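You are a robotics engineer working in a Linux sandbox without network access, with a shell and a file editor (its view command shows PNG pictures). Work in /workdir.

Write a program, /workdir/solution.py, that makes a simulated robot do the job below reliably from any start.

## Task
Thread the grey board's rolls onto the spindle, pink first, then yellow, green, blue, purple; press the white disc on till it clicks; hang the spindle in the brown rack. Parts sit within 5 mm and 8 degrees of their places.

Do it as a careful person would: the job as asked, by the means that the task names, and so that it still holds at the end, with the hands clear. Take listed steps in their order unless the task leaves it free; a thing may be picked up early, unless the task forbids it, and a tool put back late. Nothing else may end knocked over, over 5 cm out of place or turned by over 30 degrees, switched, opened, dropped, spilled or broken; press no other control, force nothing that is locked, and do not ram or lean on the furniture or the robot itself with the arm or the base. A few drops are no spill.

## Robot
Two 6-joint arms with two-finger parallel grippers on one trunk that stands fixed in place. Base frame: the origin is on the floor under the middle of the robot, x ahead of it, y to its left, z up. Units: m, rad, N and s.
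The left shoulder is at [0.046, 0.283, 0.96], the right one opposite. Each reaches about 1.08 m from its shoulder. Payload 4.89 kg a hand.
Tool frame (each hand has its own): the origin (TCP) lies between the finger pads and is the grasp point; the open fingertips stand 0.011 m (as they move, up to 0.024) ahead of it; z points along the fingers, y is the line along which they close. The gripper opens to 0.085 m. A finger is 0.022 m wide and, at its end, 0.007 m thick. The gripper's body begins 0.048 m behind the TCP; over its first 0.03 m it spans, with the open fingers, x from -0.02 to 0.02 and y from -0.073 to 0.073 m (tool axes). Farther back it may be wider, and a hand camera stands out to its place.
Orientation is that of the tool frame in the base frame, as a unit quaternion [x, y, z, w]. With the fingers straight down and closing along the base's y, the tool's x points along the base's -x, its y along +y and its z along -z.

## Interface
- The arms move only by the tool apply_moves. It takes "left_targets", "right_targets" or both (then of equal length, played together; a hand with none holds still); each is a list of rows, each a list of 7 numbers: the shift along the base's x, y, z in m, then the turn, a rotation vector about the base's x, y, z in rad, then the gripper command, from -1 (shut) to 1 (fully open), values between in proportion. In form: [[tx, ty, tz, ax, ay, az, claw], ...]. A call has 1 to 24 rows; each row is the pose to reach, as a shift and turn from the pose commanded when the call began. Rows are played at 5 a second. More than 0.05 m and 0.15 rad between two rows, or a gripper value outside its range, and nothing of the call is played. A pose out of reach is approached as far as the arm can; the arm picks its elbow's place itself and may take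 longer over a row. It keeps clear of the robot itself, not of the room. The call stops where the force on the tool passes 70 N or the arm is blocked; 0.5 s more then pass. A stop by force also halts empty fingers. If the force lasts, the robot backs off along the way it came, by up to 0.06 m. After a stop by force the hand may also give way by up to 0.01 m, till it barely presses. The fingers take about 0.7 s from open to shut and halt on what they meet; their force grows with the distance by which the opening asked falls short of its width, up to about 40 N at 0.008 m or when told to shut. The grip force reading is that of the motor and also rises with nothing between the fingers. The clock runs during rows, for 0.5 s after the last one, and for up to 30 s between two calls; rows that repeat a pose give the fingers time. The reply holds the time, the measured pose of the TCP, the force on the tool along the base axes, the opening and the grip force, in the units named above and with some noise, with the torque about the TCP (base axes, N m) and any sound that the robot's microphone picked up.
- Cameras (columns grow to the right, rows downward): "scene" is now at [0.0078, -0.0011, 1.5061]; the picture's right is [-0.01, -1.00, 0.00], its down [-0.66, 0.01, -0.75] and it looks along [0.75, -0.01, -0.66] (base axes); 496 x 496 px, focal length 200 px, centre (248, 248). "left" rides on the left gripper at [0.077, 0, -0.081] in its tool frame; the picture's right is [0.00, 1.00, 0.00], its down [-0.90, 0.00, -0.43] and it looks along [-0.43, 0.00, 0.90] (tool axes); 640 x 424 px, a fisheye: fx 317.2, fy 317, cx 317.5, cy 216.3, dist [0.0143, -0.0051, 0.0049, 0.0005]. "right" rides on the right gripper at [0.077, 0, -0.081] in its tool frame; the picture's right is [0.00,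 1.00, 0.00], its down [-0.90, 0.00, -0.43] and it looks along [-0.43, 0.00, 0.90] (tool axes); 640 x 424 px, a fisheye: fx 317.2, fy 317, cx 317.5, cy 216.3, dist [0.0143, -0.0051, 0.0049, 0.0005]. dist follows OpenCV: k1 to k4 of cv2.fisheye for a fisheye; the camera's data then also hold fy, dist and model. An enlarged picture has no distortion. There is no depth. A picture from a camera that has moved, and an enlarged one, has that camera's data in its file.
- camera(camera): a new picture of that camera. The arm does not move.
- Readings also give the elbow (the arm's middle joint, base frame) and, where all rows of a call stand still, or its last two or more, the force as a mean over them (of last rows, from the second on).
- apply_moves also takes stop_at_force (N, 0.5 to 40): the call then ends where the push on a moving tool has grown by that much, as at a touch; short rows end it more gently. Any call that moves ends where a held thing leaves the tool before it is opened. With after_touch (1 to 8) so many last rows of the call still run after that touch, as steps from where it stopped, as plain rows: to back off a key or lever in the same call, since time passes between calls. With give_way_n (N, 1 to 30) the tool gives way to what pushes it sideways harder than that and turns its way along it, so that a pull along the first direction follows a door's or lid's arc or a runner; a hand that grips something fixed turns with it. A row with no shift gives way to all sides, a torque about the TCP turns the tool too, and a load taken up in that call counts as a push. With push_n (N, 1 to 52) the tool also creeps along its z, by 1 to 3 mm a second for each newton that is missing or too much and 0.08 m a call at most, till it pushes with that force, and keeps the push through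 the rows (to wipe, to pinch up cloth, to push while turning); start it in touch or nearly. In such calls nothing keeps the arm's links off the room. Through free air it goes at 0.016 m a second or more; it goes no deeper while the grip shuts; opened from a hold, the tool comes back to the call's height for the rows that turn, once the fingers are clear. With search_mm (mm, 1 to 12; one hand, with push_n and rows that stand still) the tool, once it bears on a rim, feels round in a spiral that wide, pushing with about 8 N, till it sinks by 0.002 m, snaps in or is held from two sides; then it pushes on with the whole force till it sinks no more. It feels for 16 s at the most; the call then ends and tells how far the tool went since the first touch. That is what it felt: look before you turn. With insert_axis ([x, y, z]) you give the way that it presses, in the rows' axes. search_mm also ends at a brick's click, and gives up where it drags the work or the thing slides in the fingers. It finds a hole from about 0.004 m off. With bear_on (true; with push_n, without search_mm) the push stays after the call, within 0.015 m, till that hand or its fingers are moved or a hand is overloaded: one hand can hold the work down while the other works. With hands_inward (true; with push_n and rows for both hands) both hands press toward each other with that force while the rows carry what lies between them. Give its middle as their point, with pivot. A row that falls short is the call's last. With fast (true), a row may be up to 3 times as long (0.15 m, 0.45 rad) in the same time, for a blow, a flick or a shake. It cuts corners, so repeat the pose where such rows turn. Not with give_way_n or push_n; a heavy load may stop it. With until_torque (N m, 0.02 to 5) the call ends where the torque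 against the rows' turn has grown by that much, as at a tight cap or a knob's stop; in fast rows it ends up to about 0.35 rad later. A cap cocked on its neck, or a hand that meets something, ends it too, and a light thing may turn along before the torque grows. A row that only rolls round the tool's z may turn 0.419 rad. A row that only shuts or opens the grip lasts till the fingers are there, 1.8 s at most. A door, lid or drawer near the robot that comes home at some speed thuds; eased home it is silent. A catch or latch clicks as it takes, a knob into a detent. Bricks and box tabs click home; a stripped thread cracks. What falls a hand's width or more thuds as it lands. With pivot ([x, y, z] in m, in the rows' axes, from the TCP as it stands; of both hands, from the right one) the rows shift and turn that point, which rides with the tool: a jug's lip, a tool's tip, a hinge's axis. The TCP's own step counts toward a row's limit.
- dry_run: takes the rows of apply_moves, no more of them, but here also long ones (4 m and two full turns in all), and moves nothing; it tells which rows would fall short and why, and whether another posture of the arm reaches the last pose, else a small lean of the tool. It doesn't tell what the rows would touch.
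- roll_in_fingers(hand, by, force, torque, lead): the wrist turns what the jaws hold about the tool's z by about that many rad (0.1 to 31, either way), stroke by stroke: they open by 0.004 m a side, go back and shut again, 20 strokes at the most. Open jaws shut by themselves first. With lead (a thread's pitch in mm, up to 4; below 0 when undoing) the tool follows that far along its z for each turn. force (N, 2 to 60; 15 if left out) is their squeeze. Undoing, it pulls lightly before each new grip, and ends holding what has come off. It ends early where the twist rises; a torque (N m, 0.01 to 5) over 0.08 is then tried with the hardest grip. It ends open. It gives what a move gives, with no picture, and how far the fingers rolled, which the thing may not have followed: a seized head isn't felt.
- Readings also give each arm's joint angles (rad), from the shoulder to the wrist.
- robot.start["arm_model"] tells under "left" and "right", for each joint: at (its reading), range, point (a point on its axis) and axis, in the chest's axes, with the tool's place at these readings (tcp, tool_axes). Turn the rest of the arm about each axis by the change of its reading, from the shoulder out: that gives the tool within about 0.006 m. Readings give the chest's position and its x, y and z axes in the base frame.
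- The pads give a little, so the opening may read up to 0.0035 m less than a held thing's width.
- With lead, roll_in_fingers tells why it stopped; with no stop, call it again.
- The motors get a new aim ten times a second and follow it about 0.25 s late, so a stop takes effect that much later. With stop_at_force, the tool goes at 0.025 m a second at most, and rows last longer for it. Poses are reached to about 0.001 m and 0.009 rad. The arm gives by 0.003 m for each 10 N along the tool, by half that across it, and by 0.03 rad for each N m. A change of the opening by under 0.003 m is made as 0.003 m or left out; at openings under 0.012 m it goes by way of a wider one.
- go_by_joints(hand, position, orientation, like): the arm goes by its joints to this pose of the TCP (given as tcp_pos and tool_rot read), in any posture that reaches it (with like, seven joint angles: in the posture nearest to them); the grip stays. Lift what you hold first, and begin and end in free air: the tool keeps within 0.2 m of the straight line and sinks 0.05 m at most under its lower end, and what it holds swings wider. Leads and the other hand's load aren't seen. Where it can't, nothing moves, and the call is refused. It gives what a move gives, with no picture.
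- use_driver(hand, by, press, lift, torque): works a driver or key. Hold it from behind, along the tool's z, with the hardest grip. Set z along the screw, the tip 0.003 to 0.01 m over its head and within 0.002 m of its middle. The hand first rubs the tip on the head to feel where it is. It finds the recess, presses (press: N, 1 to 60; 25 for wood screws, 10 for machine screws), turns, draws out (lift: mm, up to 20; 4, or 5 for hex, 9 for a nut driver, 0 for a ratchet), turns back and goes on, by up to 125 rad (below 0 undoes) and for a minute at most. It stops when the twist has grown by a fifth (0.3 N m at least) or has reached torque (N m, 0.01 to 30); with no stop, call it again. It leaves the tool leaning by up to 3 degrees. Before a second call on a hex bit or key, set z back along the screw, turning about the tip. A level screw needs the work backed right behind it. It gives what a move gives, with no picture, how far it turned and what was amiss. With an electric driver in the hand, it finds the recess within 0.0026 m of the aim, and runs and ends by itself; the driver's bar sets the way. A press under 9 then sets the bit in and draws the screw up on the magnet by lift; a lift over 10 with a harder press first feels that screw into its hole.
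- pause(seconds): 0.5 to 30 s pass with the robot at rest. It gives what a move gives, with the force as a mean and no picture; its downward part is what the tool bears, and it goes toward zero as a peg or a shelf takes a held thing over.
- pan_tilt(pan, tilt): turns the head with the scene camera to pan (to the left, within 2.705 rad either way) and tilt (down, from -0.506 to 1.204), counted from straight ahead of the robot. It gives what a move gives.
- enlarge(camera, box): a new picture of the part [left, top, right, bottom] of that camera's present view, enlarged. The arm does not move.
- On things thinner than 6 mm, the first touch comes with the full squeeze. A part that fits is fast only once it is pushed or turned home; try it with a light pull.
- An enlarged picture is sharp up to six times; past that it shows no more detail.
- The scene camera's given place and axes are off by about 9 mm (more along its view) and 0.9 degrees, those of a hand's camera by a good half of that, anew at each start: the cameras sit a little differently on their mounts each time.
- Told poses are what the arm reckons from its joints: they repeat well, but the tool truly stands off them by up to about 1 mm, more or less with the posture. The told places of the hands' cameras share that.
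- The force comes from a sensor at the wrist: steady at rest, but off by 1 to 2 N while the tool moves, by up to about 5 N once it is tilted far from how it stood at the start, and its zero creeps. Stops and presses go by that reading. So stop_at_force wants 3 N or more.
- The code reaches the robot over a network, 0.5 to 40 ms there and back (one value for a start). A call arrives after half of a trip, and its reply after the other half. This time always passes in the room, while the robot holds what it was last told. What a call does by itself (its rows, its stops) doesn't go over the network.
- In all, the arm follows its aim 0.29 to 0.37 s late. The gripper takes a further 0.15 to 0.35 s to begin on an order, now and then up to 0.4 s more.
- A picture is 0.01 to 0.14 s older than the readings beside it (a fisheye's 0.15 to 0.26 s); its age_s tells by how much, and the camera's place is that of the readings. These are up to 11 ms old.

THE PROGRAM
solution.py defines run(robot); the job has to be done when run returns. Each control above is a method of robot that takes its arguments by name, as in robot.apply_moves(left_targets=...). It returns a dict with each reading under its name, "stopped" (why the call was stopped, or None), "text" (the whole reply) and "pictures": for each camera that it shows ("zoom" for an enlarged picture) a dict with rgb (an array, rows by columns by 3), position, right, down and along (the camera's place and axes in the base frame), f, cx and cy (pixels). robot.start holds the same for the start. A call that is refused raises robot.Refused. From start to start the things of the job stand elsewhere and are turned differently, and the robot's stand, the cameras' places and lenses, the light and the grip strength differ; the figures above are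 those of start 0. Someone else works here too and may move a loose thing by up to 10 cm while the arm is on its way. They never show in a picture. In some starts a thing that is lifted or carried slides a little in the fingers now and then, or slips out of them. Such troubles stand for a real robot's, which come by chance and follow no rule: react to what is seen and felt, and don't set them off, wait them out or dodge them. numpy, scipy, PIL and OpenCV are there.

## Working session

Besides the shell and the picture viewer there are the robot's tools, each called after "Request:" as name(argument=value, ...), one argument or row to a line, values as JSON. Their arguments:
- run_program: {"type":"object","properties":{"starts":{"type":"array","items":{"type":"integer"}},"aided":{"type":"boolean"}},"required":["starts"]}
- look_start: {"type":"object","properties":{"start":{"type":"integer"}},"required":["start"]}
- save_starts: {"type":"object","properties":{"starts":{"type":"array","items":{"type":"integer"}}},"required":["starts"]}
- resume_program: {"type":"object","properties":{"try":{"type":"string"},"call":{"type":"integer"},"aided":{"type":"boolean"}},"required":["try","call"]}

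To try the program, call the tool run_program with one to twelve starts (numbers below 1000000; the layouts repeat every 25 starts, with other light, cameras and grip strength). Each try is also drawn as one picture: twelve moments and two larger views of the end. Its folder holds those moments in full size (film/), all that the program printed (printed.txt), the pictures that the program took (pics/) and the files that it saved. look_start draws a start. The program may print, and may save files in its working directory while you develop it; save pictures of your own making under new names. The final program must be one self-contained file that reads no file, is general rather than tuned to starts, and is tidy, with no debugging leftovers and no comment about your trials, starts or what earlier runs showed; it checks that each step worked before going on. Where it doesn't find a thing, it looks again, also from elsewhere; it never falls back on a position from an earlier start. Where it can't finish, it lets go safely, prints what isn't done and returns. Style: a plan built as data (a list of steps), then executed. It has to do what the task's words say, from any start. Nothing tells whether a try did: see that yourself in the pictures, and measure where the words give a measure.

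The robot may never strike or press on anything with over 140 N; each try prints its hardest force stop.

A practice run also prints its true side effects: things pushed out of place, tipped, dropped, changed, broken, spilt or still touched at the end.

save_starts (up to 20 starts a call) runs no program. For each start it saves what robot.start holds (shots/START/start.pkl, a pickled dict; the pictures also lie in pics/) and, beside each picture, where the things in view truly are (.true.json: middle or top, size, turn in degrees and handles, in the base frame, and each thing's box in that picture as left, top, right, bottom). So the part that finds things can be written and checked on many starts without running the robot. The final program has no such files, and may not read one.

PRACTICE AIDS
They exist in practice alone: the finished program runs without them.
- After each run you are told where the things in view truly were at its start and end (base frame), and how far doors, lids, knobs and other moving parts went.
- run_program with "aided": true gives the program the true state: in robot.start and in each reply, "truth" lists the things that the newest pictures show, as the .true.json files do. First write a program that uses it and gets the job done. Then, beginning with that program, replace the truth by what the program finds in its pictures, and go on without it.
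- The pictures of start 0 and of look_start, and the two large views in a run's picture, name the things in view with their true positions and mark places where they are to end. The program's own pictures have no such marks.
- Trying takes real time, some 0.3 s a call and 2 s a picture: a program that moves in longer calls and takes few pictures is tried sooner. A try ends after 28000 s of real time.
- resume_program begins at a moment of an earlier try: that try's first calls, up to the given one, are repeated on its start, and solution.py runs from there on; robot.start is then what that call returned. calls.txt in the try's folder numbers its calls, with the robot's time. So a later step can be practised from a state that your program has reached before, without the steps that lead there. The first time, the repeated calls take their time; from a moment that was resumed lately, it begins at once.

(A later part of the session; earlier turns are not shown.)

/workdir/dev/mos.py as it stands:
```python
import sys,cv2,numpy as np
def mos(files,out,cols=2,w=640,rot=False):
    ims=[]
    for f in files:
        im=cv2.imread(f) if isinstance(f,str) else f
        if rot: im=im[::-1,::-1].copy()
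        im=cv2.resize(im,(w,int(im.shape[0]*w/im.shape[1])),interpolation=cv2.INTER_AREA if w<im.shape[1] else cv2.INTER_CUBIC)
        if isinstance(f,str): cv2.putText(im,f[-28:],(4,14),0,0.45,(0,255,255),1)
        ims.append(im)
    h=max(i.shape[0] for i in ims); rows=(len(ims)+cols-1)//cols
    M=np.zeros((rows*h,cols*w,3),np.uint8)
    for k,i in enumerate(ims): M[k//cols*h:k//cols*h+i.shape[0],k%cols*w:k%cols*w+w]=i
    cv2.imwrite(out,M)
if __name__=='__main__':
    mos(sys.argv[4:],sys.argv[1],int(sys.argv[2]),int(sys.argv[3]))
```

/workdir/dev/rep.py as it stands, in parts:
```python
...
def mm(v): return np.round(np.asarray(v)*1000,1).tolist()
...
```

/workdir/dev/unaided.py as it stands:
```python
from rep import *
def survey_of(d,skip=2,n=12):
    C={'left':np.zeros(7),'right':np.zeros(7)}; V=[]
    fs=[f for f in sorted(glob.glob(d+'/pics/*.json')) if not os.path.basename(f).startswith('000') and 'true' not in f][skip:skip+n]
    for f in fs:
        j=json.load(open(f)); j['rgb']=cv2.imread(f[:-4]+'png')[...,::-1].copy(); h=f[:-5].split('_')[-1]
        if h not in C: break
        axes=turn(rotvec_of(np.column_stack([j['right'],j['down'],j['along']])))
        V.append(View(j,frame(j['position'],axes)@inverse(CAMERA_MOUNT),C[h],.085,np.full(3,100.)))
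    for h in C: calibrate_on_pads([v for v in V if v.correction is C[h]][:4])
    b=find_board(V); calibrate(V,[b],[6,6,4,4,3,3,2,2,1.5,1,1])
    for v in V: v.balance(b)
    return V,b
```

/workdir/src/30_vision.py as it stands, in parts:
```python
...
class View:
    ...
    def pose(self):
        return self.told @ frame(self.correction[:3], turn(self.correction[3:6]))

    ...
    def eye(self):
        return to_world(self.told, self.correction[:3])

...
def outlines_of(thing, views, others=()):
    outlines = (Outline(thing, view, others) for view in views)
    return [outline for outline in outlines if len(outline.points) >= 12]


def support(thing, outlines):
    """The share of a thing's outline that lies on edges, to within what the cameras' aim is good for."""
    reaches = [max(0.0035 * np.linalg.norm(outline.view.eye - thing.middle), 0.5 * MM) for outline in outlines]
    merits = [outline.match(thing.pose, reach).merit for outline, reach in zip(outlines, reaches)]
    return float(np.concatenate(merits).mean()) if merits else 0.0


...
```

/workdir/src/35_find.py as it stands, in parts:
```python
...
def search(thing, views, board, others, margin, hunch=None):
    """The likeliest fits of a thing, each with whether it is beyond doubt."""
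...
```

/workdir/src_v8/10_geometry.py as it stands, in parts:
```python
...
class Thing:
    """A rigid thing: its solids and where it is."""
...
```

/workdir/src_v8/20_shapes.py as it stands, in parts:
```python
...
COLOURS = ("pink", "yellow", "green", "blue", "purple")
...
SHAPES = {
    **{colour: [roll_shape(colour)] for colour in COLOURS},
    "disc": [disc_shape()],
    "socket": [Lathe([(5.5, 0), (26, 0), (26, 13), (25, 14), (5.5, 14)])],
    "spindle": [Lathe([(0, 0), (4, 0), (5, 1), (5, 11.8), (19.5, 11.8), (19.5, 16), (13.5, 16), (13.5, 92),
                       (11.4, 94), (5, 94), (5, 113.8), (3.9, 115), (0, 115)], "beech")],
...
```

Request:
run_program(
  starts=[4000,4026,4078,4104,4130,4156,4312,4338,4364,4390,4416,4442],
)

```text
start 4000: the program ran to its end; ended at 616 s after 241 calls; force stops 0; side effects: none; picture: runs/040_start4000/film.png
truly, at the start (base frame, m): walnut tape rack middle [0.881, -0.114, 0.791], turned 92.0 degrees; wooden spindle middle [1.062, -0.05, 0.766], turned 75.0 degrees; pink washi roll middle [0.816, 0.188, 0.766], turned -2.0 degrees; yellow washi roll middle [0.979, -0.296, 0.765], turned -82.0 degrees; green washi roll middle [0.792, 0.091, 0.766], turned -64.0 degrees; blue washi roll middle [0.748, -0.045, 0.766], turned 141.0 degrees; purple washi roll middle [0.774, -0.128, 0.766], turned -24.0 degrees; end disc middle [0.972, -0.173, 0.762], turned 9.0 degrees
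truly, at the end (base frame, m): walnut tape rack middle [0.881, -0.114, 0.791], turned 92.0 degrees; wooden spindle middle [0.881, -0.115, 0.805], turned -178.0 degrees; pink washi roll middle [0.882, -0.149, 0.804], turned 2.0 degrees; yellow washi roll middle [0.882, -0.134, 0.804], turned 2.0 degrees; green washi roll middle [0.881, -0.117, 0.804], turned 3.0 degrees; blue washi roll middle [0.881, -0.101, 0.804], turned -177.0 degrees; purple washi roll middle [0.88, -0.086, 0.804], turned 3.0 degrees; end disc middle [0.88, -0.074, 0.805], turned -178.0 degrees
truly, parts that move: bead page marker turns from -100 (shut) to 100 (open) degrees: 0.4 at the start, 0.4 to 0.4 on the way, 0.4 at the end; bead page marker turns from -100 (shut) to 100 (open) degrees: 0.4 at the start, 0.4 to 0.4 on the way, 0.4 at the end; bead page marker turns from -100 (shut) to 100 (open) degrees: 0.4 at the start, 0.4 to 0.4 on the way, 0.4 at the end; squared page turns from 0 (shut) to 180 (open) degrees: 180 at the start, 180 to 180 on the way, 180 at the end; journal front cover turns from 0 (shut) to 180 (open) degrees: 180 at the start, 180 to 180 on the way, 180 at the end; page marker knot turns from -85 (shut) to 85 (open) degrees: -0 at the start, -0 to -0 on the way, -0 at the end
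done

start 4026: the program ran to its end; ended at 544 s after 227 calls; force stops 0; side effects: none; picture: runs/040_start4026/film.png
truly, at the start (base frame, m): walnut tape rack middle [0.765, -0.256, 0.791], turned -25.0 degrees; wooden spindle middle [0.889, 0.236, 0.816], turned 71.0 degrees; pink washi roll middle [0.831, 0.017, 0.766], turned 8.0 degrees; yellow washi roll middle [0.906, -0.25, 0.766], turned 4.0 degrees; green washi roll middle [0.796, 0.253, 0.766], turned 137.0 degrees; blue washi roll middle [0.684, -0.028, 0.766], turned 126.0 degrees; purple washi roll middle [0.8, 0.166, 0.766], turned 158.0 degrees; end disc middle [0.885, 0.129, 0.763], turned 125.0 degrees; grey craft board middle [0.796, -0.01, 0.761], turned -89.0 degrees
truly, at the end (base frame, m): walnut tape rack middle [0.769, -0.254, 0.791], turned -29.0 degrees; wooden spindle middle [0.768, -0.254, 0.805], turned 61.0 degrees; pink washi roll middle [0.739, -0.238, 0.804], turned -119.0 degrees; yellow washi roll middle [0.752, -0.245, 0.804], turned -120.0 degrees; green washi roll middle [0.765, -0.253, 0.804], turned 61.0 degrees; blue washi roll middle [0.779, -0.26, 0.804], turned -119.0 degrees; purple washi roll middle [0.794, -0.268, 0.804], turned 62.0 degrees; end disc middle [0.804, -0.274, 0.805], turned 61.0 degrees
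truly, parts that move: bead page marker turns from -100 (shut) to 100 (open) degrees: 0.4 at the start, 0.4 to 0.4 on the way, 0.4 at the end; bead page marker turns from -100 (shut) to 100 (open) degrees: 0.4 at the start, 0.4 to 0.4 on the way, 0.4 at the end; bead page marker turns from -100 (shut) to 100 (open) degrees: 0.4 at the start, 0.4 to 0.4 on the way, 0.4 at the end; squared page turns from 0 (shut) to 180 (open) degrees: 180 at the start, 180 to 180 on the way, 180 at the end
done

start 4078: the program ran to its end; ended at 628 s after 247 calls; force stops 0; side effects: none; picture: runs/040_start4078/film.png
truly, at the start (base frame, m): walnut tape rack middle [0.909, -0.186, 0.791], turned 56.0 degrees; wooden spindle middle [0.773, -0.116, 0.787], turned 154.0 degrees; pink washi roll middle [0.698, -0.092, 0.766], turned 80.0 degrees; yellow washi roll middle [0.781, -0.121, 0.766], turned -150.0 degrees; green washi roll middle [0.793, -0.207, 0.766], turned -163.0 degrees; blue washi roll middle [0.894, -0.037, 0.766], turned 74.0 degrees; purple washi roll middle [0.739, 0.144, 0.766], turned 41.0 degrees; end disc middle [0.684, 0.044, 0.762], turned -111.0 degrees; pen cap middle [0.949, 0.24, 0.756], turned -88.0 degrees; black journal pen middle [0.947, 0.294, 0.755], turned -88.0 degrees; grey craft board middle [0.804, -0.094, 0.761], turned -91.0 degrees
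truly, at the end (base frame, m): walnut tape rack middle [0.909, -0.186, 0.791], turned 56.0 degrees; wooden spindle middle [0.91, -0.186, 0.805], turned -34.0 degrees; pink washi roll middle [0.929, -0.158, 0.804], turned 146.0 degrees; yellow washi roll middle [0.92, -0.17, 0.804], turned 146.0 degrees; green washi roll middle [0.91, -0.185, 0.804], turned -34.0 degrees; blue washi roll middle [0.902, -0.198, 0.804], turned -34.0 degrees; purple washi roll middle [0.893, -0.21, 0.804], turned 146.0 degrees; end disc middle [0.886, -0.22, 0.805], turned 146.0 degrees
truly, parts that move: bead page marker turns from -100 (shut) to 100 (open) degrees: 0.4 at the start, 0.4 to 0.4 on the way, 0.4 at the end; bead page marker turns from -100 (shut) to 100 (open) degrees: 0.4 at the start, 0.4 to 0.4 on the way, 0.4 at the end; bead page marker turns from -100 (shut) to 100 (open) degrees: 0.4 at the start, 0.4 to 0.4 on the way, 0.4 at the end; squared page turns from 0 (shut) to 180 (open) degrees: 180 at the start, 180 to 180 on the way, 180 at the end; journal front cover turns from 0 (shut) to 180 (open) degrees: 180 at the start, 180 to 180 on the way, 180 at the end
thread the green roll: the green is not where it was
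done

start 4104: the program ran to its end; ended at 1228 s after 422 calls; force stops 0; side effects: none; picture: runs/040_start4104/film.png
truly, at the start (base frame, m): walnut tape rack middle [0.81, -0.097, 0.791], turned 170.0 degrees; wooden spindle middle [0.918, 0.071, 0.816], turned -89.0 degrees; pink washi roll middle [0.706, -0.059, 0.766], turned 170.0 degrees; yellow washi roll middle [0.846, -0.238, 0.766], turned 139.0 degrees; green washi roll middle [0.806, 0.105, 0.766], turned -6.0 degrees; blue washi roll middle [0.745, -0.208, 0.766], turned 178.0 degrees; purple washi roll middle [0.687, 0.096, 0.766], turned 6.0 degrees; end disc middle [0.923, -0.151, 0.761], turned -41.0 degrees; grey craft board middle [0.799, -0.048, 0.761], turned -91.0 degrees; pen cap middle [0.949, 0.29, 0.756], turned -88.0 degrees; black journal pen middle [0.947, 0.344, 0.755], turned -88.0 degrees
truly, at the end (base frame, m): walnut tape rack middle [0.81, -0.097, 0.791], turned 170.0 degrees; wooden spindle middle [0.81, -0.097, 0.805], turned -100.0 degrees; pink washi roll middle [0.777, -0.091, 0.804], turned -100.0 degrees; yellow washi roll middle [0.791, -0.094, 0.804], turned 80.0 degrees; green washi roll middle [0.809, -0.096, 0.804], turned 80.0 degrees; blue washi roll middle [0.824, -0.099, 0.804], turned -100.0 degrees; purple washi roll middle [0.839, -0.102, 0.804], turned 80.0 degrees; end disc middle [0.851, -0.104, 0.805], turned -100.0 degrees
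truly, parts that move: bead page marker turns from -100 (shut) to 100 (open) degrees: 0.4 at the start, 0.4 to 0.4 on the way, 0.4 at the end; bead page marker turns from -100 (shut) to 100 (open) degrees: 0.4 at the start, 0.4 to 0.4 on the way, 0.4 at the end; squared page turns from 0 (shut) to 180 (open) degrees: 180 at the start, 180 to 180 on the way, 180 at the end; bead page marker turns from -100 (shut) to 100 (open) degrees: 0.4 at the start, 0.4 to 0.4 on the way, 0.4 at the end; checked page turns from 0 (shut) to 180 (open) degrees: -0 at the start, -0 to -0 on the way, -0 at the end; journal front cover turns from 0 (shut) to 180 (open) degrees: 180 at the start, 180 to 180 on the way, 180 at the end; page marker knot turns from -85 (shut) to 85 (open) degrees: -0 at the start, -0 to -0 on the way, -0 at the end; tea-stained page turns from 0 (shut) to 180 (open) degrees: -0 at the start, -0 to -0 on the way, -0 at the end
set the white disc on: the fingers did not close on the disc
set the white disc on: the disc slipped out of the fingers
done

start 4130: the program ran to its end; ended at 545 s after 219 calls; force stops 0; side effects: none; picture: runs/040_start4130/film.png
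truly, at the start (base frame, m): walnut tape rack middle [0.862, 0.097, 0.791], turned -70.0 degrees; wooden spindle middle [0.742, -0.055, 0.816], turned -72.0 degrees; pink washi roll middle [0.751, 0.139, 0.766], turned 163.0 degrees; yellow washi roll middle [0.676, -0.186, 0.765], turned 106.0 degrees; green washi roll middle [0.748, -0.123, 0.766], turned 91.0 degrees; blue washi roll middle [0.751, -0.265, 0.766], turned -8.0 degrees; purple washi roll middle [0.905, -0.059, 0.766], turned -177.0 degrees; end disc middle [0.684, 0.01, 0.762], turned -5.0 degrees; grey craft board middle [0.801, -0.132, 0.761], turned -92.0 degrees
truly, at the end (base frame, m): walnut tape rack middle [0.862, 0.097, 0.791], turned -70.0 degrees; wooden spindle middle [0.862, 0.097, 0.805], turned 20.0 degrees; pink washi roll middle [0.874, 0.065, 0.804], turned -160.0 degrees; yellow washi roll middle [0.869, 0.079, 0.804], turned 20.0 degrees; green washi roll middle [0.863, 0.096, 0.804], turned 20.0 degrees; blue washi roll middle [0.857, 0.11, 0.804], turned -160.0 degrees; purple washi roll middle [0.852, 0.125, 0.804], turned -160.0 degrees; end disc middle [0.848, 0.136, 0.805], turned 20.0 degrees
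truly, parts that move: bead page marker turns from -100 (shut) to 100 (open) degrees: 0.4 at the start, 0.4 to 0.4 on the way, 0.4 at the end; bead page marker turns from -100 (shut) to 100 (open) degrees: 0.4 at the start, 0.4 to 0.4 on the way, 0.4 at the end; bead page marker turns from -100 (shut) to 100 (open) degrees: 0.4 at the start, 0.4 to 0.4 on the way, 0.4 at the end; squared page turns from 0 (shut) to 180 (open) degrees: 180 at the start, 180 to 180 on the way, 180 at the end; journal front cover turns from 0 (shut) to 180 (open) degrees: 180 at the start, 180 to 180 on the way, 180 at the end
done

start 4156: the program ran to its end; ended at 506 s after 215 calls; force stops 0; side effects: none; picture: runs/040_start4156/film.png
truly, at the start (base frame, m): walnut tape rack middle [0.864, -0.175, 0.791], turned 65.0 degrees; wooden spindle middle [0.738, -0.103, 0.816], turned 50.0 degrees; pink washi roll middle [0.632, 0.061, 0.764], turned 13.0 degrees; yellow washi roll middle [0.723, -0.204, 0.766], turned 175.0 degrees; green washi roll middle [0.853, -0.047, 0.766], turned -18.0 degrees; blue washi roll middle [0.627, -0.403, 0.766], turned -20.0 degrees; purple washi roll middle [0.824, 0.143, 0.766], turned 167.0 degrees; end disc middle [0.641, -0.233, 0.763], turned 76.0 degrees; grey craft board middle [0.753, -0.133, 0.761], turned -91.0 degrees
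truly, at the end (base frame, m): walnut tape rack middle [0.864, -0.175, 0.791], turned 65.0 degrees; wooden spindle middle [0.864, -0.175, 0.805], turned 155.0 degrees; pink washi roll middle [0.85, -0.206, 0.804], turned 156.0 degrees; yellow washi roll middle [0.857, -0.192, 0.804], turned -25.0 degrees; green washi roll middle [0.864, -0.176, 0.804], turned -25.0 degrees; blue washi roll middle [0.87, -0.163, 0.804], turned 155.0 degrees; purple washi roll middle [0.877, -0.149, 0.804], turned 155.0 degrees; end disc middle [0.882, -0.138, 0.805], turned 155.0 degrees
truly, parts that move: bead page marker turns from -100 (shut) to 100 (open) degrees: 0.4 at the start, 0.4 to 0.4 on the way, 0.4 at the end; bead page marker turns from -100 (shut) to 100 (open) degrees: 0.4 at the start, 0.4 to 0.4 on the way, 0.4 at the end; bead page marker turns from -100 (shut) to 100 (open) degrees: 0.4 at the start, 0.4 to 0.4 on the way, 0.4 at the end; squared page turns from 0 (shut) to 180 (open) degrees: 180 at the start, 180 to 180 on the way, 180 at the end; journal front cover turns from 0 (shut) to 180 (open) degrees: 180 at the start, 180 to 180 on the way, 180 at the end; checked page turns from 0 (shut) to 180 (open) degrees: -0 at the start, -0 to -0 on the way, -0 at the end
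done

start 4312: the program ran to its end; ended at 587 s after 239 calls; force stops 0; side effects: none; picture: runs/040_start4312/film.png
truly, at the start (base frame, m): walnut tape rack middle [0.848, -0.147, 0.791], turned 47.0 degrees; wooden spindle middle [0.651, -0.051, 0.816], turned 0.0 degrees; pink washi roll middle [0.692, 0.209, 0.766], turned 114.0 degrees; yellow washi roll middle [0.865, -0.266, 0.766], turned -161.0 degrees; green washi roll middle [0.69, -0.199, 0.766], turned -171.0 degrees; blue washi roll middle [0.782, -0.263, 0.766], turned -18.0 degrees; purple washi roll middle [0.868, 0.141, 0.764], turned 81.0 degrees; end disc middle [0.851, 0.016, 0.763], turned 65.0 degrees; black journal pen middle [0.897, 0.294, 0.755], turned -88.0 degrees; pen cap middle [0.899, 0.24, 0.756], turned -88.0 degrees; grey craft board middle [0.744, -0.077, 0.761], turned -89.0 degrees; meadow sticker photo middle [0.966, 0.323, 0.751], turned -90.0 degrees; beach sticker photo middle [0.966, 0.407, 0.751], turned -90.0 degrees
truly, at the end (base frame, m): walnut tape rack middle [0.847, -0.148, 0.791], turned 47.0 degrees; wooden spindle middle [0.847, -0.148, 0.805], turned 137.0 degrees; pink washi roll middle [0.823, -0.172, 0.804], turned -43.0 degrees; yellow washi roll middle [0.834, -0.161, 0.804], turned 137.0 degrees; green washi roll middle [0.846, -0.149, 0.804], turned 137.0 degrees; blue washi roll middle [0.856, -0.138, 0.804], turned -43.0 degrees; purple washi roll middle [0.867, -0.127, 0.804], turned 137.0 degrees; end disc middle [0.875, -0.118, 0.805], turned 137.0 degrees
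truly, parts that move: bead page marker turns from -100 (shut) to 100 (open) degrees: 0.4 at the start, 0.4 to 0.4 on the way, 0.4 at the end; bead page marker turns from -100 (shut) to 100 (open) degrees: 0.4 at the start, 0.4 to 0.4 on the way, 0.4 at the end; bead page marker turns from -100 (shut) to 100 (open) degrees: 0.4 at the start, 0.4 to 0.4 on the way, 0.4 at the end; squared page turns from 0 (shut) to 180 (open) degrees: 180 at the start, 180 to 180 on the way, 180 at the end; journal front cover turns from 0 (shut) to 180 (open) degrees: 180 at the start, 180 to 180 on the way, 180 at the end
done

start 4338: the program ran to its end; ended at 519 s after 213 calls; force stops 0; side effects: none; picture: runs/040_start4338/film.png
truly, at the start (base frame, m): walnut tape rack middle [0.875, -0.129, 0.791], turned 161.0 degrees; wooden spindle middle [0.628, -0.224, 0.807], turned -155.0 degrees; pink washi roll middle [0.637, -0.003, 0.766], turned -169.0 degrees; yellow washi roll middle [0.712, -0.039, 0.766], turned 178.0 degrees; green washi roll middle [0.737, 0.233, 0.766], turned 57.0 degrees; blue washi roll middle [0.626, -0.097, 0.764], turned 3.0 degrees; purple washi roll middle [0.685, 0.139, 0.766], turned 147.0 degrees; end disc middle [0.868, 0.05, 0.763], turned -11.0 degrees; grey craft board middle [0.752, -0.025, 0.761], turned -90.0 degrees
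truly, at the end (base frame, m): walnut tape rack middle [0.875, -0.129, 0.791], turned 161.0 degrees; wooden spindle middle [0.876, -0.128, 0.804], turned -118.0 degrees; pink washi roll middle [0.908, -0.139, 0.799], turned 164.0 degrees; yellow washi roll middle [0.894, -0.134, 0.801], turned -102.0 degrees; green washi roll middle [0.878, -0.129, 0.803], turned -99.0 degrees; blue washi roll middle [0.863, -0.124, 0.805], turned -103.0 degrees; purple washi roll middle [0.849, -0.119, 0.807], turned 76.0 degrees; end disc middle [0.838, -0.115, 0.809], turned -87.0 degrees
truly, parts that move: bead page marker turns from -100 (shut) to 100 (open) degrees: 0.4 at the start, 0.4 to 0.4 on the way, 0.4 at the end; bead page marker turns from -100 (shut) to 100 (open) degrees: 0.4 at the start, 0.4 to 0.4 on the way, 0.4 at the end; bead page marker turns from -100 (shut) to 100 (open) degrees: 0.4 at the start, 0.4 to 0.4 on the way, 0.4 at the end; squared page turns from 0 (shut) to 180 (open) degrees: 180 at the start, 180 to 180 on the way, 180 at the end; journal front cover turns from 0 (shut) to 180 (open) degrees: 180 at the start, 180 to 180 on the way, 180 at the end
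done

start 4364: the program ran to its end; ended at 741 s after 292 calls; force stops 0; side effects: none; picture: runs/040_start4364/film.png
truly, at the start (base frame, m): walnut tape rack middle [0.907, -0.282, 0.791], turned 62.0 degrees; wooden spindle middle [1.052, -0.166, 0.766], turned 89.0 degrees; pink washi roll middle [0.732, 0.067, 0.766], turned 73.0 degrees; yellow washi roll middle [0.95, -0.407, 0.766], turned 126.0 degrees; green washi roll middle [0.778, -0.15, 0.766], turned -27.0 degrees; blue washi roll middle [0.765, -0.473, 0.766], turned -120.0 degrees; purple washi roll middle [0.848, -0.03, 0.766], turned -9.0 degrees; end disc middle [0.732, -0.275, 0.763], turned -69.0 degrees
truly, at the end (base frame, m): walnut tape rack middle [0.907, -0.282, 0.791], turned 62.0 degrees; wooden spindle middle [0.906, -0.283, 0.805], turned 152.0 degrees; pink washi roll middle [0.89, -0.313, 0.804], turned 152.0 degrees; yellow washi roll middle [0.897, -0.299, 0.804], turned 152.0 degrees; green washi roll middle [0.906, -0.284, 0.804], turned -28.0 degrees; blue washi roll middle [0.913, -0.271, 0.804], turned 152.0 degrees; purple washi roll middle [0.92, -0.257, 0.804], turned -28.0 degrees; end disc middle [0.926, -0.246, 0.805], turned 152.0 degrees
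truly, parts that move: bead page marker turns from -100 (shut) to 100 (open) degrees: 0.4 at the start, 0.4 to 0.4 on the way, 0.4 at the end; bead page marker turns from -100 (shut) to 100 (open) degrees: 0.4 at the start, 0.4 to 0.4 on the way, 0.4 at the end; bead page marker turns from -100 (shut) to 100 (open) degrees: 0.4 at the start, 0.4 to 0.4 on the way, 0.4 at the end; squared page turns from 0 (shut) to 180 (open) degrees: 180 at the start, 180 to 180 on the way, 180 at the end; journal front cover turns from 0 (shut) to 180 (open) degrees: 180 at the start, 180 to 180 on the way, 180 at the end
thread the purple roll: the purple is not where it was
done

start 4390: the program ran to its end; ended at 699 s after 265 calls; force stops 0; side effects: none; picture: runs/040_start4390/film.png
truly, at the start (base frame, m): walnut tape rack middle [0.869, -0.054, 0.791], turned -175.0 degrees; wooden spindle middle [0.851, 0.222, 0.816], turned -140.0 degrees; pink washi roll middle [0.912, 0.153, 0.766], turned 109.0 degrees; yellow washi roll middle [0.702, -0.313, 0.766], turned 175.0 degrees; green washi roll middle [0.907, 0.064, 0.766], turned -169.0 degrees; blue washi roll middle [0.817, -0.317, 0.766], turned -44.0 degrees; purple washi roll middle [0.778, 0.189, 0.766], turned -71.0 degrees; end disc middle [0.701, -0.04, 0.763], turned -126.0 degrees; grey craft board middle [0.799, -0.024, 0.761], turned -89.0 degrees
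truly, at the end (base frame, m): walnut tape rack middle [0.869, -0.054, 0.791], turned -175.0 degrees; wooden spindle middle [0.87, -0.053, 0.805], turned -85.0 degrees; pink washi roll middle [0.903, -0.05, 0.804], turned -85.0 degrees; yellow washi roll middle [0.888, -0.052, 0.804], turned 95.0 degrees; green washi roll middle [0.871, -0.053, 0.804], turned -85.0 degrees; blue washi roll middle [0.856, -0.055, 0.804], turned -85.0 degrees; purple washi roll middle [0.841, -0.056, 0.804], turned -85.0 degrees; end disc middle [0.829, -0.057, 0.805], turned 95.0 degrees
truly, parts that move: bead page marker turns from -100 (shut) to 100 (open) degrees: 0.4 at the start, 0.4 to 0.4 on the way, 0.4 at the end; bead page marker turns from -100 (shut) to 100 (open) degrees: 0.4 at the start, 0.4 to 0.4 on the way, 0.4 at the end; bead page marker turns from -100 (shut) to 100 (open) degrees: 0.4 at the start, 0.4 to 0.4 on the way, 0.4 at the end; squared page turns from 0 (shut) to 180 (open) degrees: 180 at the start, 180 to 180 on the way, 180 at the end; journal front cover turns from 0 (shut) to 180 (open) degrees: 180 at the start, 180 to 180 on the way, 180 at the end
thread the blue roll: the blue is not where it was
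done

start 4416: the program ran to its end; ended at 506 s after 224 calls; force stops 0; side effects: none; picture: runs/040_start4416/film.png
truly, at the start (base frame, m): walnut tape rack middle [0.785, -0.17, 0.791], turned 90.0 degrees; wooden spindle middle [0.945, -0.1, 0.766], turned 90.0 degrees; pink washi roll middle [0.637, -0.181, 0.766], turned 148.0 degrees; yellow washi roll middle [0.82, -0.328, 0.766], turned -141.0 degrees; green washi roll middle [0.843, 0.108, 0.766], turned 17.0 degrees; blue washi roll middle [0.724, -0.372, 0.766], turned -179.0 degrees; purple washi roll middle [0.693, -0.103, 0.766], turned 139.0 degrees; end disc middle [0.714, 0.027, 0.763], turned -164.0 degrees; grey craft board middle [0.748, -0.127, 0.761], turned -90.0 degrees; wide script tape roll middle [0.975, -0.401, 0.77], turned -121.0 degrees
truly, at the end (base frame, m): walnut tape rack middle [0.785, -0.17, 0.791], turned 90.0 degrees; wooden spindle middle [0.785, -0.171, 0.805], turned 180.0 degrees; pink washi roll middle [0.785, -0.205, 0.804], turned 0.0 degrees; yellow washi roll middle [0.785, -0.19, 0.804], turned 0.0 degrees; green washi roll middle [0.785, -0.172, 0.804], turned 0.0 degrees; blue washi roll middle [0.785, -0.157, 0.804], turned 0.0 degrees; purple washi roll middle [0.785, -0.142, 0.804], turned 180.0 degrees; end disc middle [0.785, -0.13, 0.805], turned 180.0 degrees
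truly, parts that move: bead page marker turns from -100 (shut) to 100 (open) degrees: 0.4 at the start, 0.4 to 0.4 on the way, 0.4 at the end; bead page marker turns from -100 (shut) to 100 (open) degrees: 0.4 at the start, 0.4 to 0.4 on the way, 0.4 at the end; bead page marker turns from -100 (shut) to 100 (open) degrees: 0.4 at the start, 0.4 to 0.4 on the way, 0.4 at the end; squared page turns from 0 (shut) to 180 (open) degrees: 180 at the start, 180 to 180 on the way, 180 at the end; journal front cover turns from 0 (shut) to 180 (open) degrees: 180 at the start, 180 to 180 on the way, 180 at the end
done

start 4442: the program ran to its end; ended at 520 s after 210 calls; force stops 0; side effects: none; picture: runs/040_start4442/film.png
truly, at the start (base frame, m): walnut tape rack middle [0.742, -0.126, 0.791], turned 5.0 degrees; wooden spindle middle [0.676, 0.191, 0.816], turned 166.0 degrees; pink washi roll middle [0.702, 0.042, 0.766], turned -153.0 degrees; yellow washi roll middle [0.677, -0.25, 0.764], turned 51.0 degrees; green washi roll middle [0.858, 0.033, 0.766], turned -104.0 degrees; blue washi roll middle [0.76, -0.298, 0.766], turned -121.0 degrees; purple washi roll middle [0.77, 0.087, 0.766], turned -61.0 degrees; end disc middle [0.677, -0.033, 0.763], turned 52.0 degrees; grey craft board middle [0.796, -0.011, 0.761], turned -89.0 degrees
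truly, at the end (base frame, m): walnut tape rack middle [0.742, -0.126, 0.791], turned 5.0 degrees; wooden spindle middle [0.741, -0.125, 0.805], turned -85.0 degrees; pink washi roll middle [0.707, -0.128, 0.804], turned 95.0 degrees; yellow washi roll middle [0.722, -0.127, 0.804], turned -85.0 degrees; green washi roll middle [0.74, -0.125, 0.804], turned 95.0 degrees; blue washi roll middle [0.755, -0.124, 0.804], turned 95.0 degrees; purple washi roll middle [0.77, -0.123, 0.804], turned -85.0 degrees; end disc middle [0.782, -0.122, 0.805], turned -85.0 degrees
truly, parts that move: bead page marker turns from -100 (shut) to 100 (open) degrees: 0.4 at the start, 0.4 to 0.4 on the way, 0.4 at the end; bead page marker turns from -100 (shut) to 100 (open) degrees: 0.4 at the start, 0.4 to 0.4 on the way, 0.4 at the end; bead page marker turns from -100 (shut) to 100 (open) degrees: 0.4 at the start, 0.4 to 0.4 on the way, 0.4 at the end; squared page turns from 0 (shut) to 180 (open) degrees: 180 at the start, 180 to 180 on the way, 180 at the end; journal front cover turns from 0 (shut) to 180 (open) degrees: 180 at the start, 180 to 180 on the way, 180 at the end
done
```

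View /tmp/m.png

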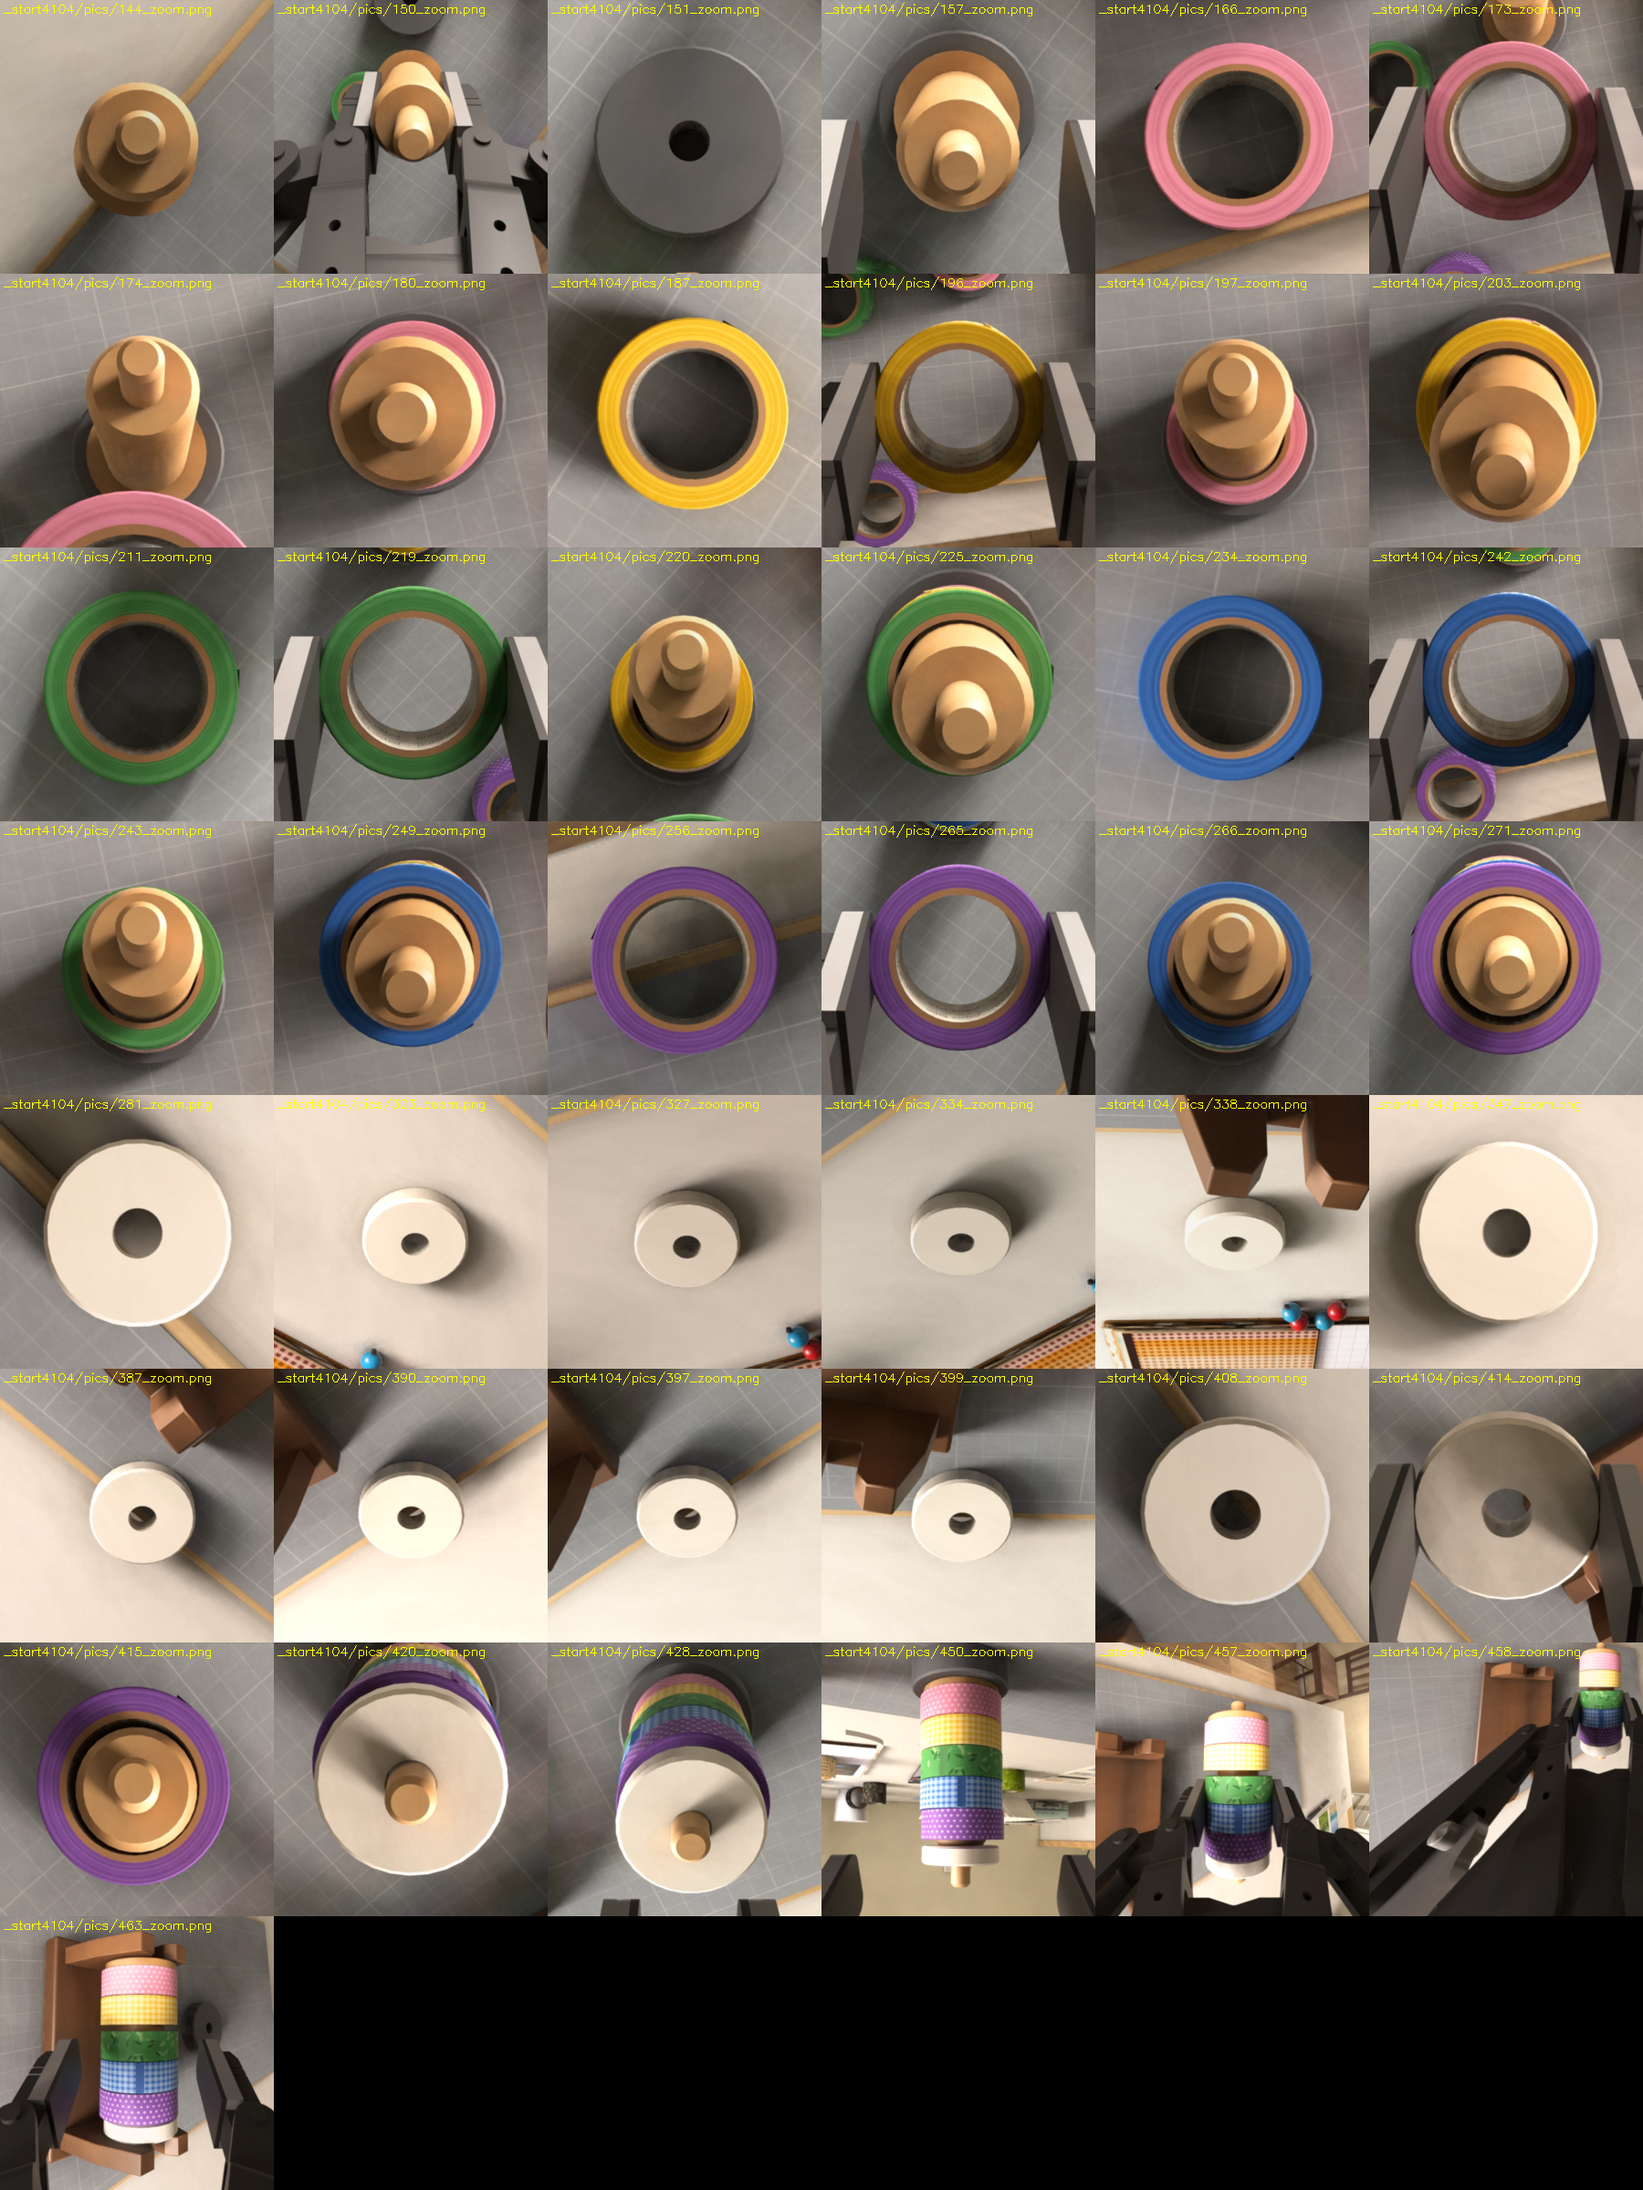

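```bash
cd /workdir; P=runs/040_start4026/pics; python3 dev/mos.py /tmp/m.png 6 260 $(ls runs/040_start4104/pics/*zoom.png | head -24 | sed -n '1~2p') $P/235_zoom.png $P/242_zoom.png $P/243_zoom.png $P/249_zoom.png $P/250_zoom.png $P/255_zoom.png $P/256_zoom.png $P/261_zoom.png; cd dev; export OMP_NUM_THREADS=1 OPENBLAS_NUM_THREADS=1; cat > t_x.py <<'E'
from unaided import *
V,b=survey_of('/workdir/runs/040_start4104')
print(mm(b.place),np.degrees(np.arctan2(b.pose[1,0],b.pose[0,0])),support(b,outlines_of(b,V)),[mm(v.correction) for v in V[::6]])
found=[]
for n in ("rack", "spindle", *COLOURS, "disc", "socket"):
    r=search(Thing(n,SHAPES[n],np.eye(4)),V,b,found,.06); print(n,[(mm(f.middle),c,round(support(f,outlines_of(f,V,found)),2)) for f,c in r]); found+=[f for f,c in r[:1]]
E
python3 t_x.py
```

```text
[800.2, -47.2, 758.1] -1.5665317183080913 0.34932874825752686 [[3.0, 3.5, 5.9, -6.9, 5.8, -1.7, -1.7], [-2.3, 4.9, -6.9, 1.2, -0.1, -0.2, -3.0]]
rack [([810.5, -96.8, 791.3], False, 0.4)]
spindle [([919.1, 70.8, 816.5], False, 0.42)]
pink [([706.7, -58.9, 766.9], False, 0.42)]
yellow [([846.0, -236.6, 766.8], False, 0.4)]
green [([807.0, 105.3, 767.3], True, 0.44)]
blue [([745.4, -206.4, 766.0], True, 0.46)]
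purple [([687.9, 96.6, 767.2], False, 0.42)]
disc [([922.9, -151.0, 760.5], False, 0.33), ([811.1, 111.9, 764.3], False, 0.29), ([839.7, -225.6, 776.2], False, 0.24)]
socket [([822.6, 27.4, 765.2], False, 0.39)]
```

View /tmp/m.png

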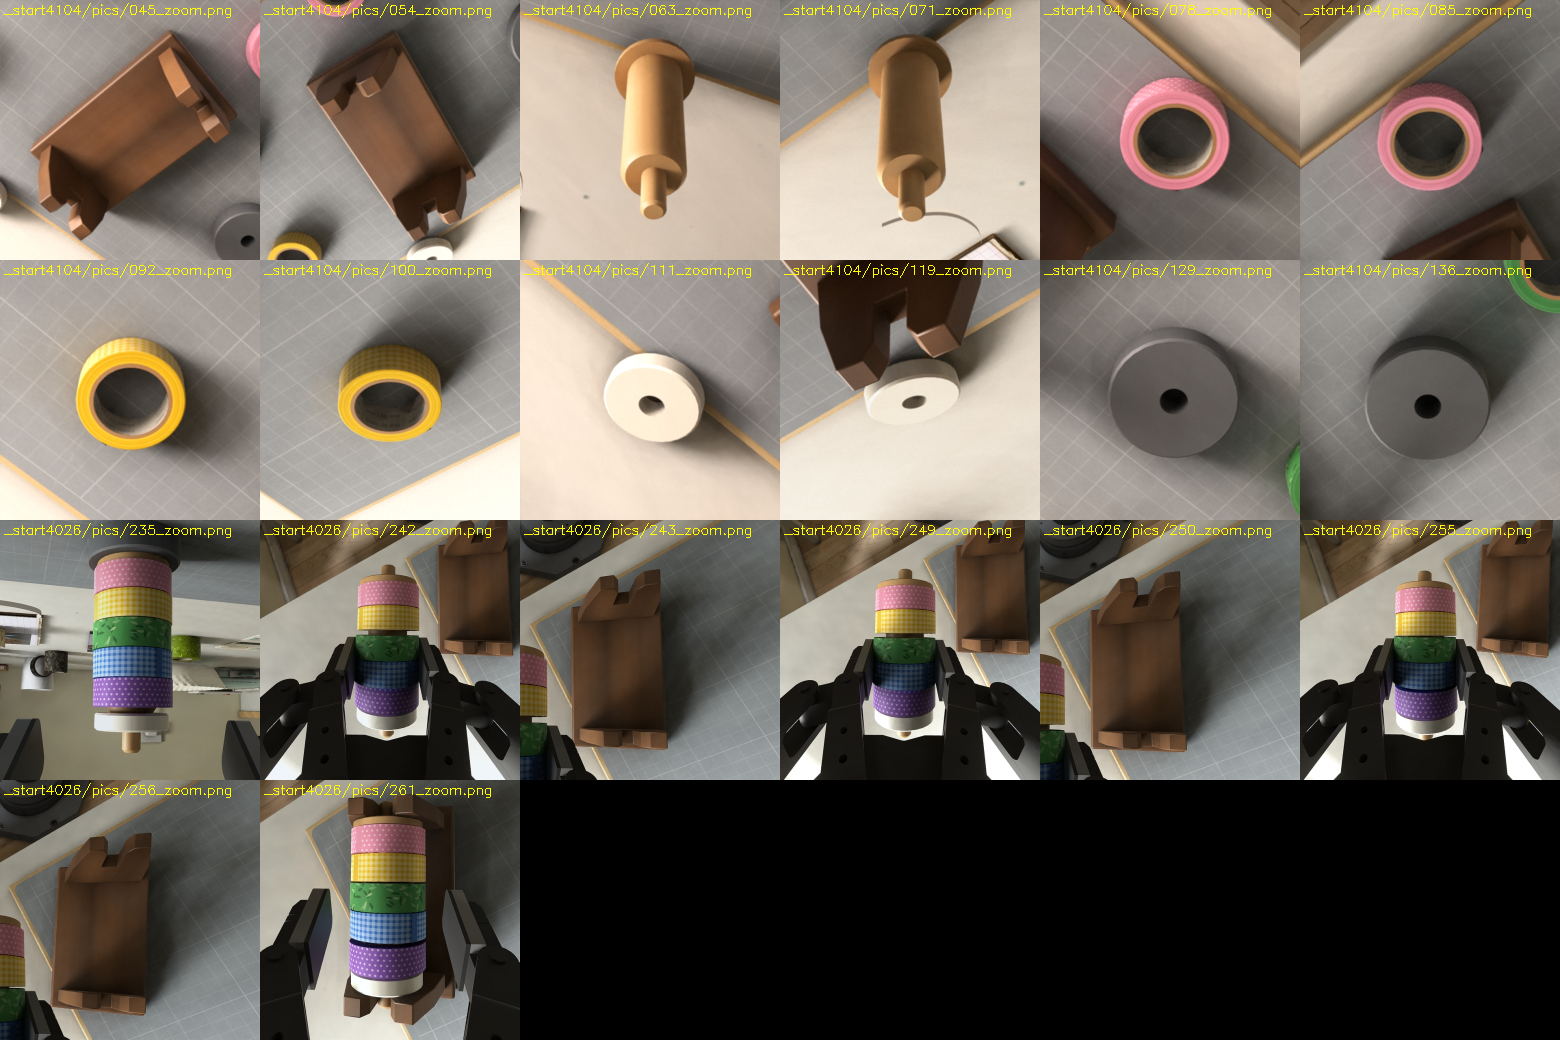

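```bash
cd /workdir/dev; export OMP_NUM_THREADS=1 OPENBLAS_NUM_THREADS=1; cat ../src/50_hand.py | sed -n 1,109p; tail -32 ../runs/040_start4026/calls.txt | tr '\n' ';'; cat ../runs/040_start4026/pics/243_zoom.json
```

```text
# ---------------------------------------------------------------- working one hand

class Trouble(Exception):
    """Something did not go as meant; the step may be tried again after a new look round."""


class Hand:
    """One arm with its gripper and its camera."""

    def __init__(self, robot, name):
        self.robot, self.name = robot, name
        self.side = 1 if name == "left" else -1
        self.reading = robot.start
        self.aim = self.pose             # the pose last commanded
        self.asked = FULL_OPENING        # the opening last commanded
        self.load = None                 # the thing held, in the tool frame
        self.correction = np.zeros(7)    # the camera's shift, turn and change of focal length
        self.mat_colour = np.full(3, 100.0)
        self.sounds = []                 # what was heard while it moved
        self.first_picture = robot.start["pictures"][name]

    @property
    def pose(self):
        turned = Rotation.from_quat(self.reading[self.name + "_tool_rot"])
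        return frame(self.reading[self.name + "_tcp_pos"], turned.as_matrix())

    @property
    def opening(self):
        return self.reading[self.name + "_grip_width"]

    @property
    def force(self):
        return np.array(self.reading[self.name + "_wrist_force"])

    def play(self, poses, **options):
        """Moves through the poses; returns whether it got to their end."""
        for first in range(0, len(poses), 24):
            batch = poses[first:first + 24]
            claw = 2 * self.asked / FULL_OPENING - 1
            rows = [[*(pose - self.aim)[:3, 3], *rotvec_of(pose[:3, :3] @ self.aim[:3, :3].T), claw] for pose in batch]
            self.reading = self.robot.apply_moves(**{self.name + "_targets": np.array(rows).tolist()}, **options)
            stopped = self.reading["stopped"]
            self.sounds.append(self.reading.get("heard", ""))
            self.aim = self.pose if stopped else batch[-1]
            if self.load and self.opening < self.asked + 2 * MM:
                name, self.load = self.load.name, None
                raise Trouble(f"the {name} slipped out of the fingers")
            if stopped:
                return False
        return True

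    def follow(self, poses):
        if not self.play(poses + poses[-1:] * 2):
            raise Trouble(f"the {self.name} arm was stopped: {self.reading['stopped']}")

    def move(self, goal):
        self.follow(swing(self.side, self.aim, goal))

    def feel(self, goal, force):
        """Goes straight to the goal, or until it is pushed back that hard; returns how far short it is."""
        direction, poses = unit((goal - self.aim)[:3, 3]), creep(self.aim, goal)
        self.play(poses + poses[-1:], stop_at_force=force)
        return float((goal - self.pose)[:3, 3] @ direction)

    def press(self, direction, limit, until):
        """Pushes harder and harder, straight along the direction, up to a force or until it is done."""
        start, unloaded = self.aim, self.force
        while (push := self.force - unloaded) @ direction > -limit and (self.aim - start)[:3, 3] @ direction < 0.05:
            done = until()
            sideways = push - (push @ direction) * direction
            self.follow([shifted(self.aim, 2.5 * MM * direction + 0.2 * MM * sideways)])
            if done:
                break
        if not self.play(creep(self.aim, start)):   # parting from a thing can stop the call
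            self.move(start)

    def grip(self, opening):
        self.asked = float(np.clip(opening, 0, FULL_OPENING))
        self.play([self.aim] * 3)

    def lens(self):
        """The camera in the tool frame: it tells where points would show, without a new picture."""
        return View(self.first_picture, np.eye(4), self.correction, self.opening, self.mat_colour)

    def _view(self, picture, mat_colour):
        axes = turn(rotvec_of(np.column_stack([picture["right"], picture["down"], picture["along"]])))
        tool = frame(self.pose[:3, 3], axes @ CAMERA_MOUNT[:3, :3].T)
        return View(picture, tool, self.correction, self.opening, mat_colour)

    def look(self, board):
        view = self._view(self.robot.camera(camera=self.name)["pictures"][self.name], self.mat_colour)
        view.balance(board)
        self.mat_colour = view.mat_colour
        return view

    def look_at(self, thing, margin=10 * MM):
        """An enlarged picture of the part of the view that holds the thing."""
        points = thing.edges(self.pose[:3, 3], 10 * MM)[0]
        points = (points[:, None] + margin * np.vstack([np.eye(3), -np.eye(3)])).reshape(-1, 3)
        pixels = self.lens().project(to_local(self.pose, points))
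        size = np.array(self.first_picture["rgb"].shape[1::-1])
        low, high = np.clip(pixels.min(axis=0), 0, size), np.clip(pixels.max(axis=0), 0, size)
        half = np.clip((high - low).max() / 2, 55, size.min() / 2 - 1)
        centre = np.clip((low + high) / 2, half, size - half)
        box = [int(edge) for edge in (*(centre - half), *(centre + half))]
        half_cast = np.sqrt(self.mat_colour * self.mat_colour.mean())   # bright things take on less of the light's hue
        return self._view(self.robot.enlarge(camera=self.name, box=box)["pictures"]["zoom"], half_cast)


196 485.2 s apply_moves;197 487.5 s apply_moves;198 489.4 s apply_moves;199 489.4 s enlarge;200 491.1 s apply_moves;201 496.2 s apply_moves;202 498.1 s apply_moves;203 499.5 s apply_moves;204 505.1 s apply_moves;205 507.2 s apply_moves;206 507.2 s enlarge;207 508.5 s enlarge;208 510.8 s apply_moves;209 512.3 s apply_moves;210 513.8 s apply_moves;211 515.9 s apply_moves;212 516.0 s enlarge;213 517.3 s enlarge;214 519.6 s apply_moves;215 521.4 s apply_moves;216 522.9 s apply_moves;217 525.0 s apply_moves;218 525.0 s enlarge;219 526.3 s enlarge;220 528.6 s apply_moves;221 531.7 s apply_moves;222 533.4 s apply_moves;223 535.1 s apply_moves;224 535.1 s enlarge;225 537.7 s apply_moves;226 543.2 s apply_moves;227 544.3 s apply_moves;{"position": [0.7816, -0.3085, 0.9765], "right": [0.4028, 0.879, -0.2553], "down": [0.8979, -0.4336, -0.0759], "along": [-0.1775, -0.1987, -0.9638], "f": 576.0, "cx": -33.9, "cy": 442.8, "age_s": 0.199}
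```

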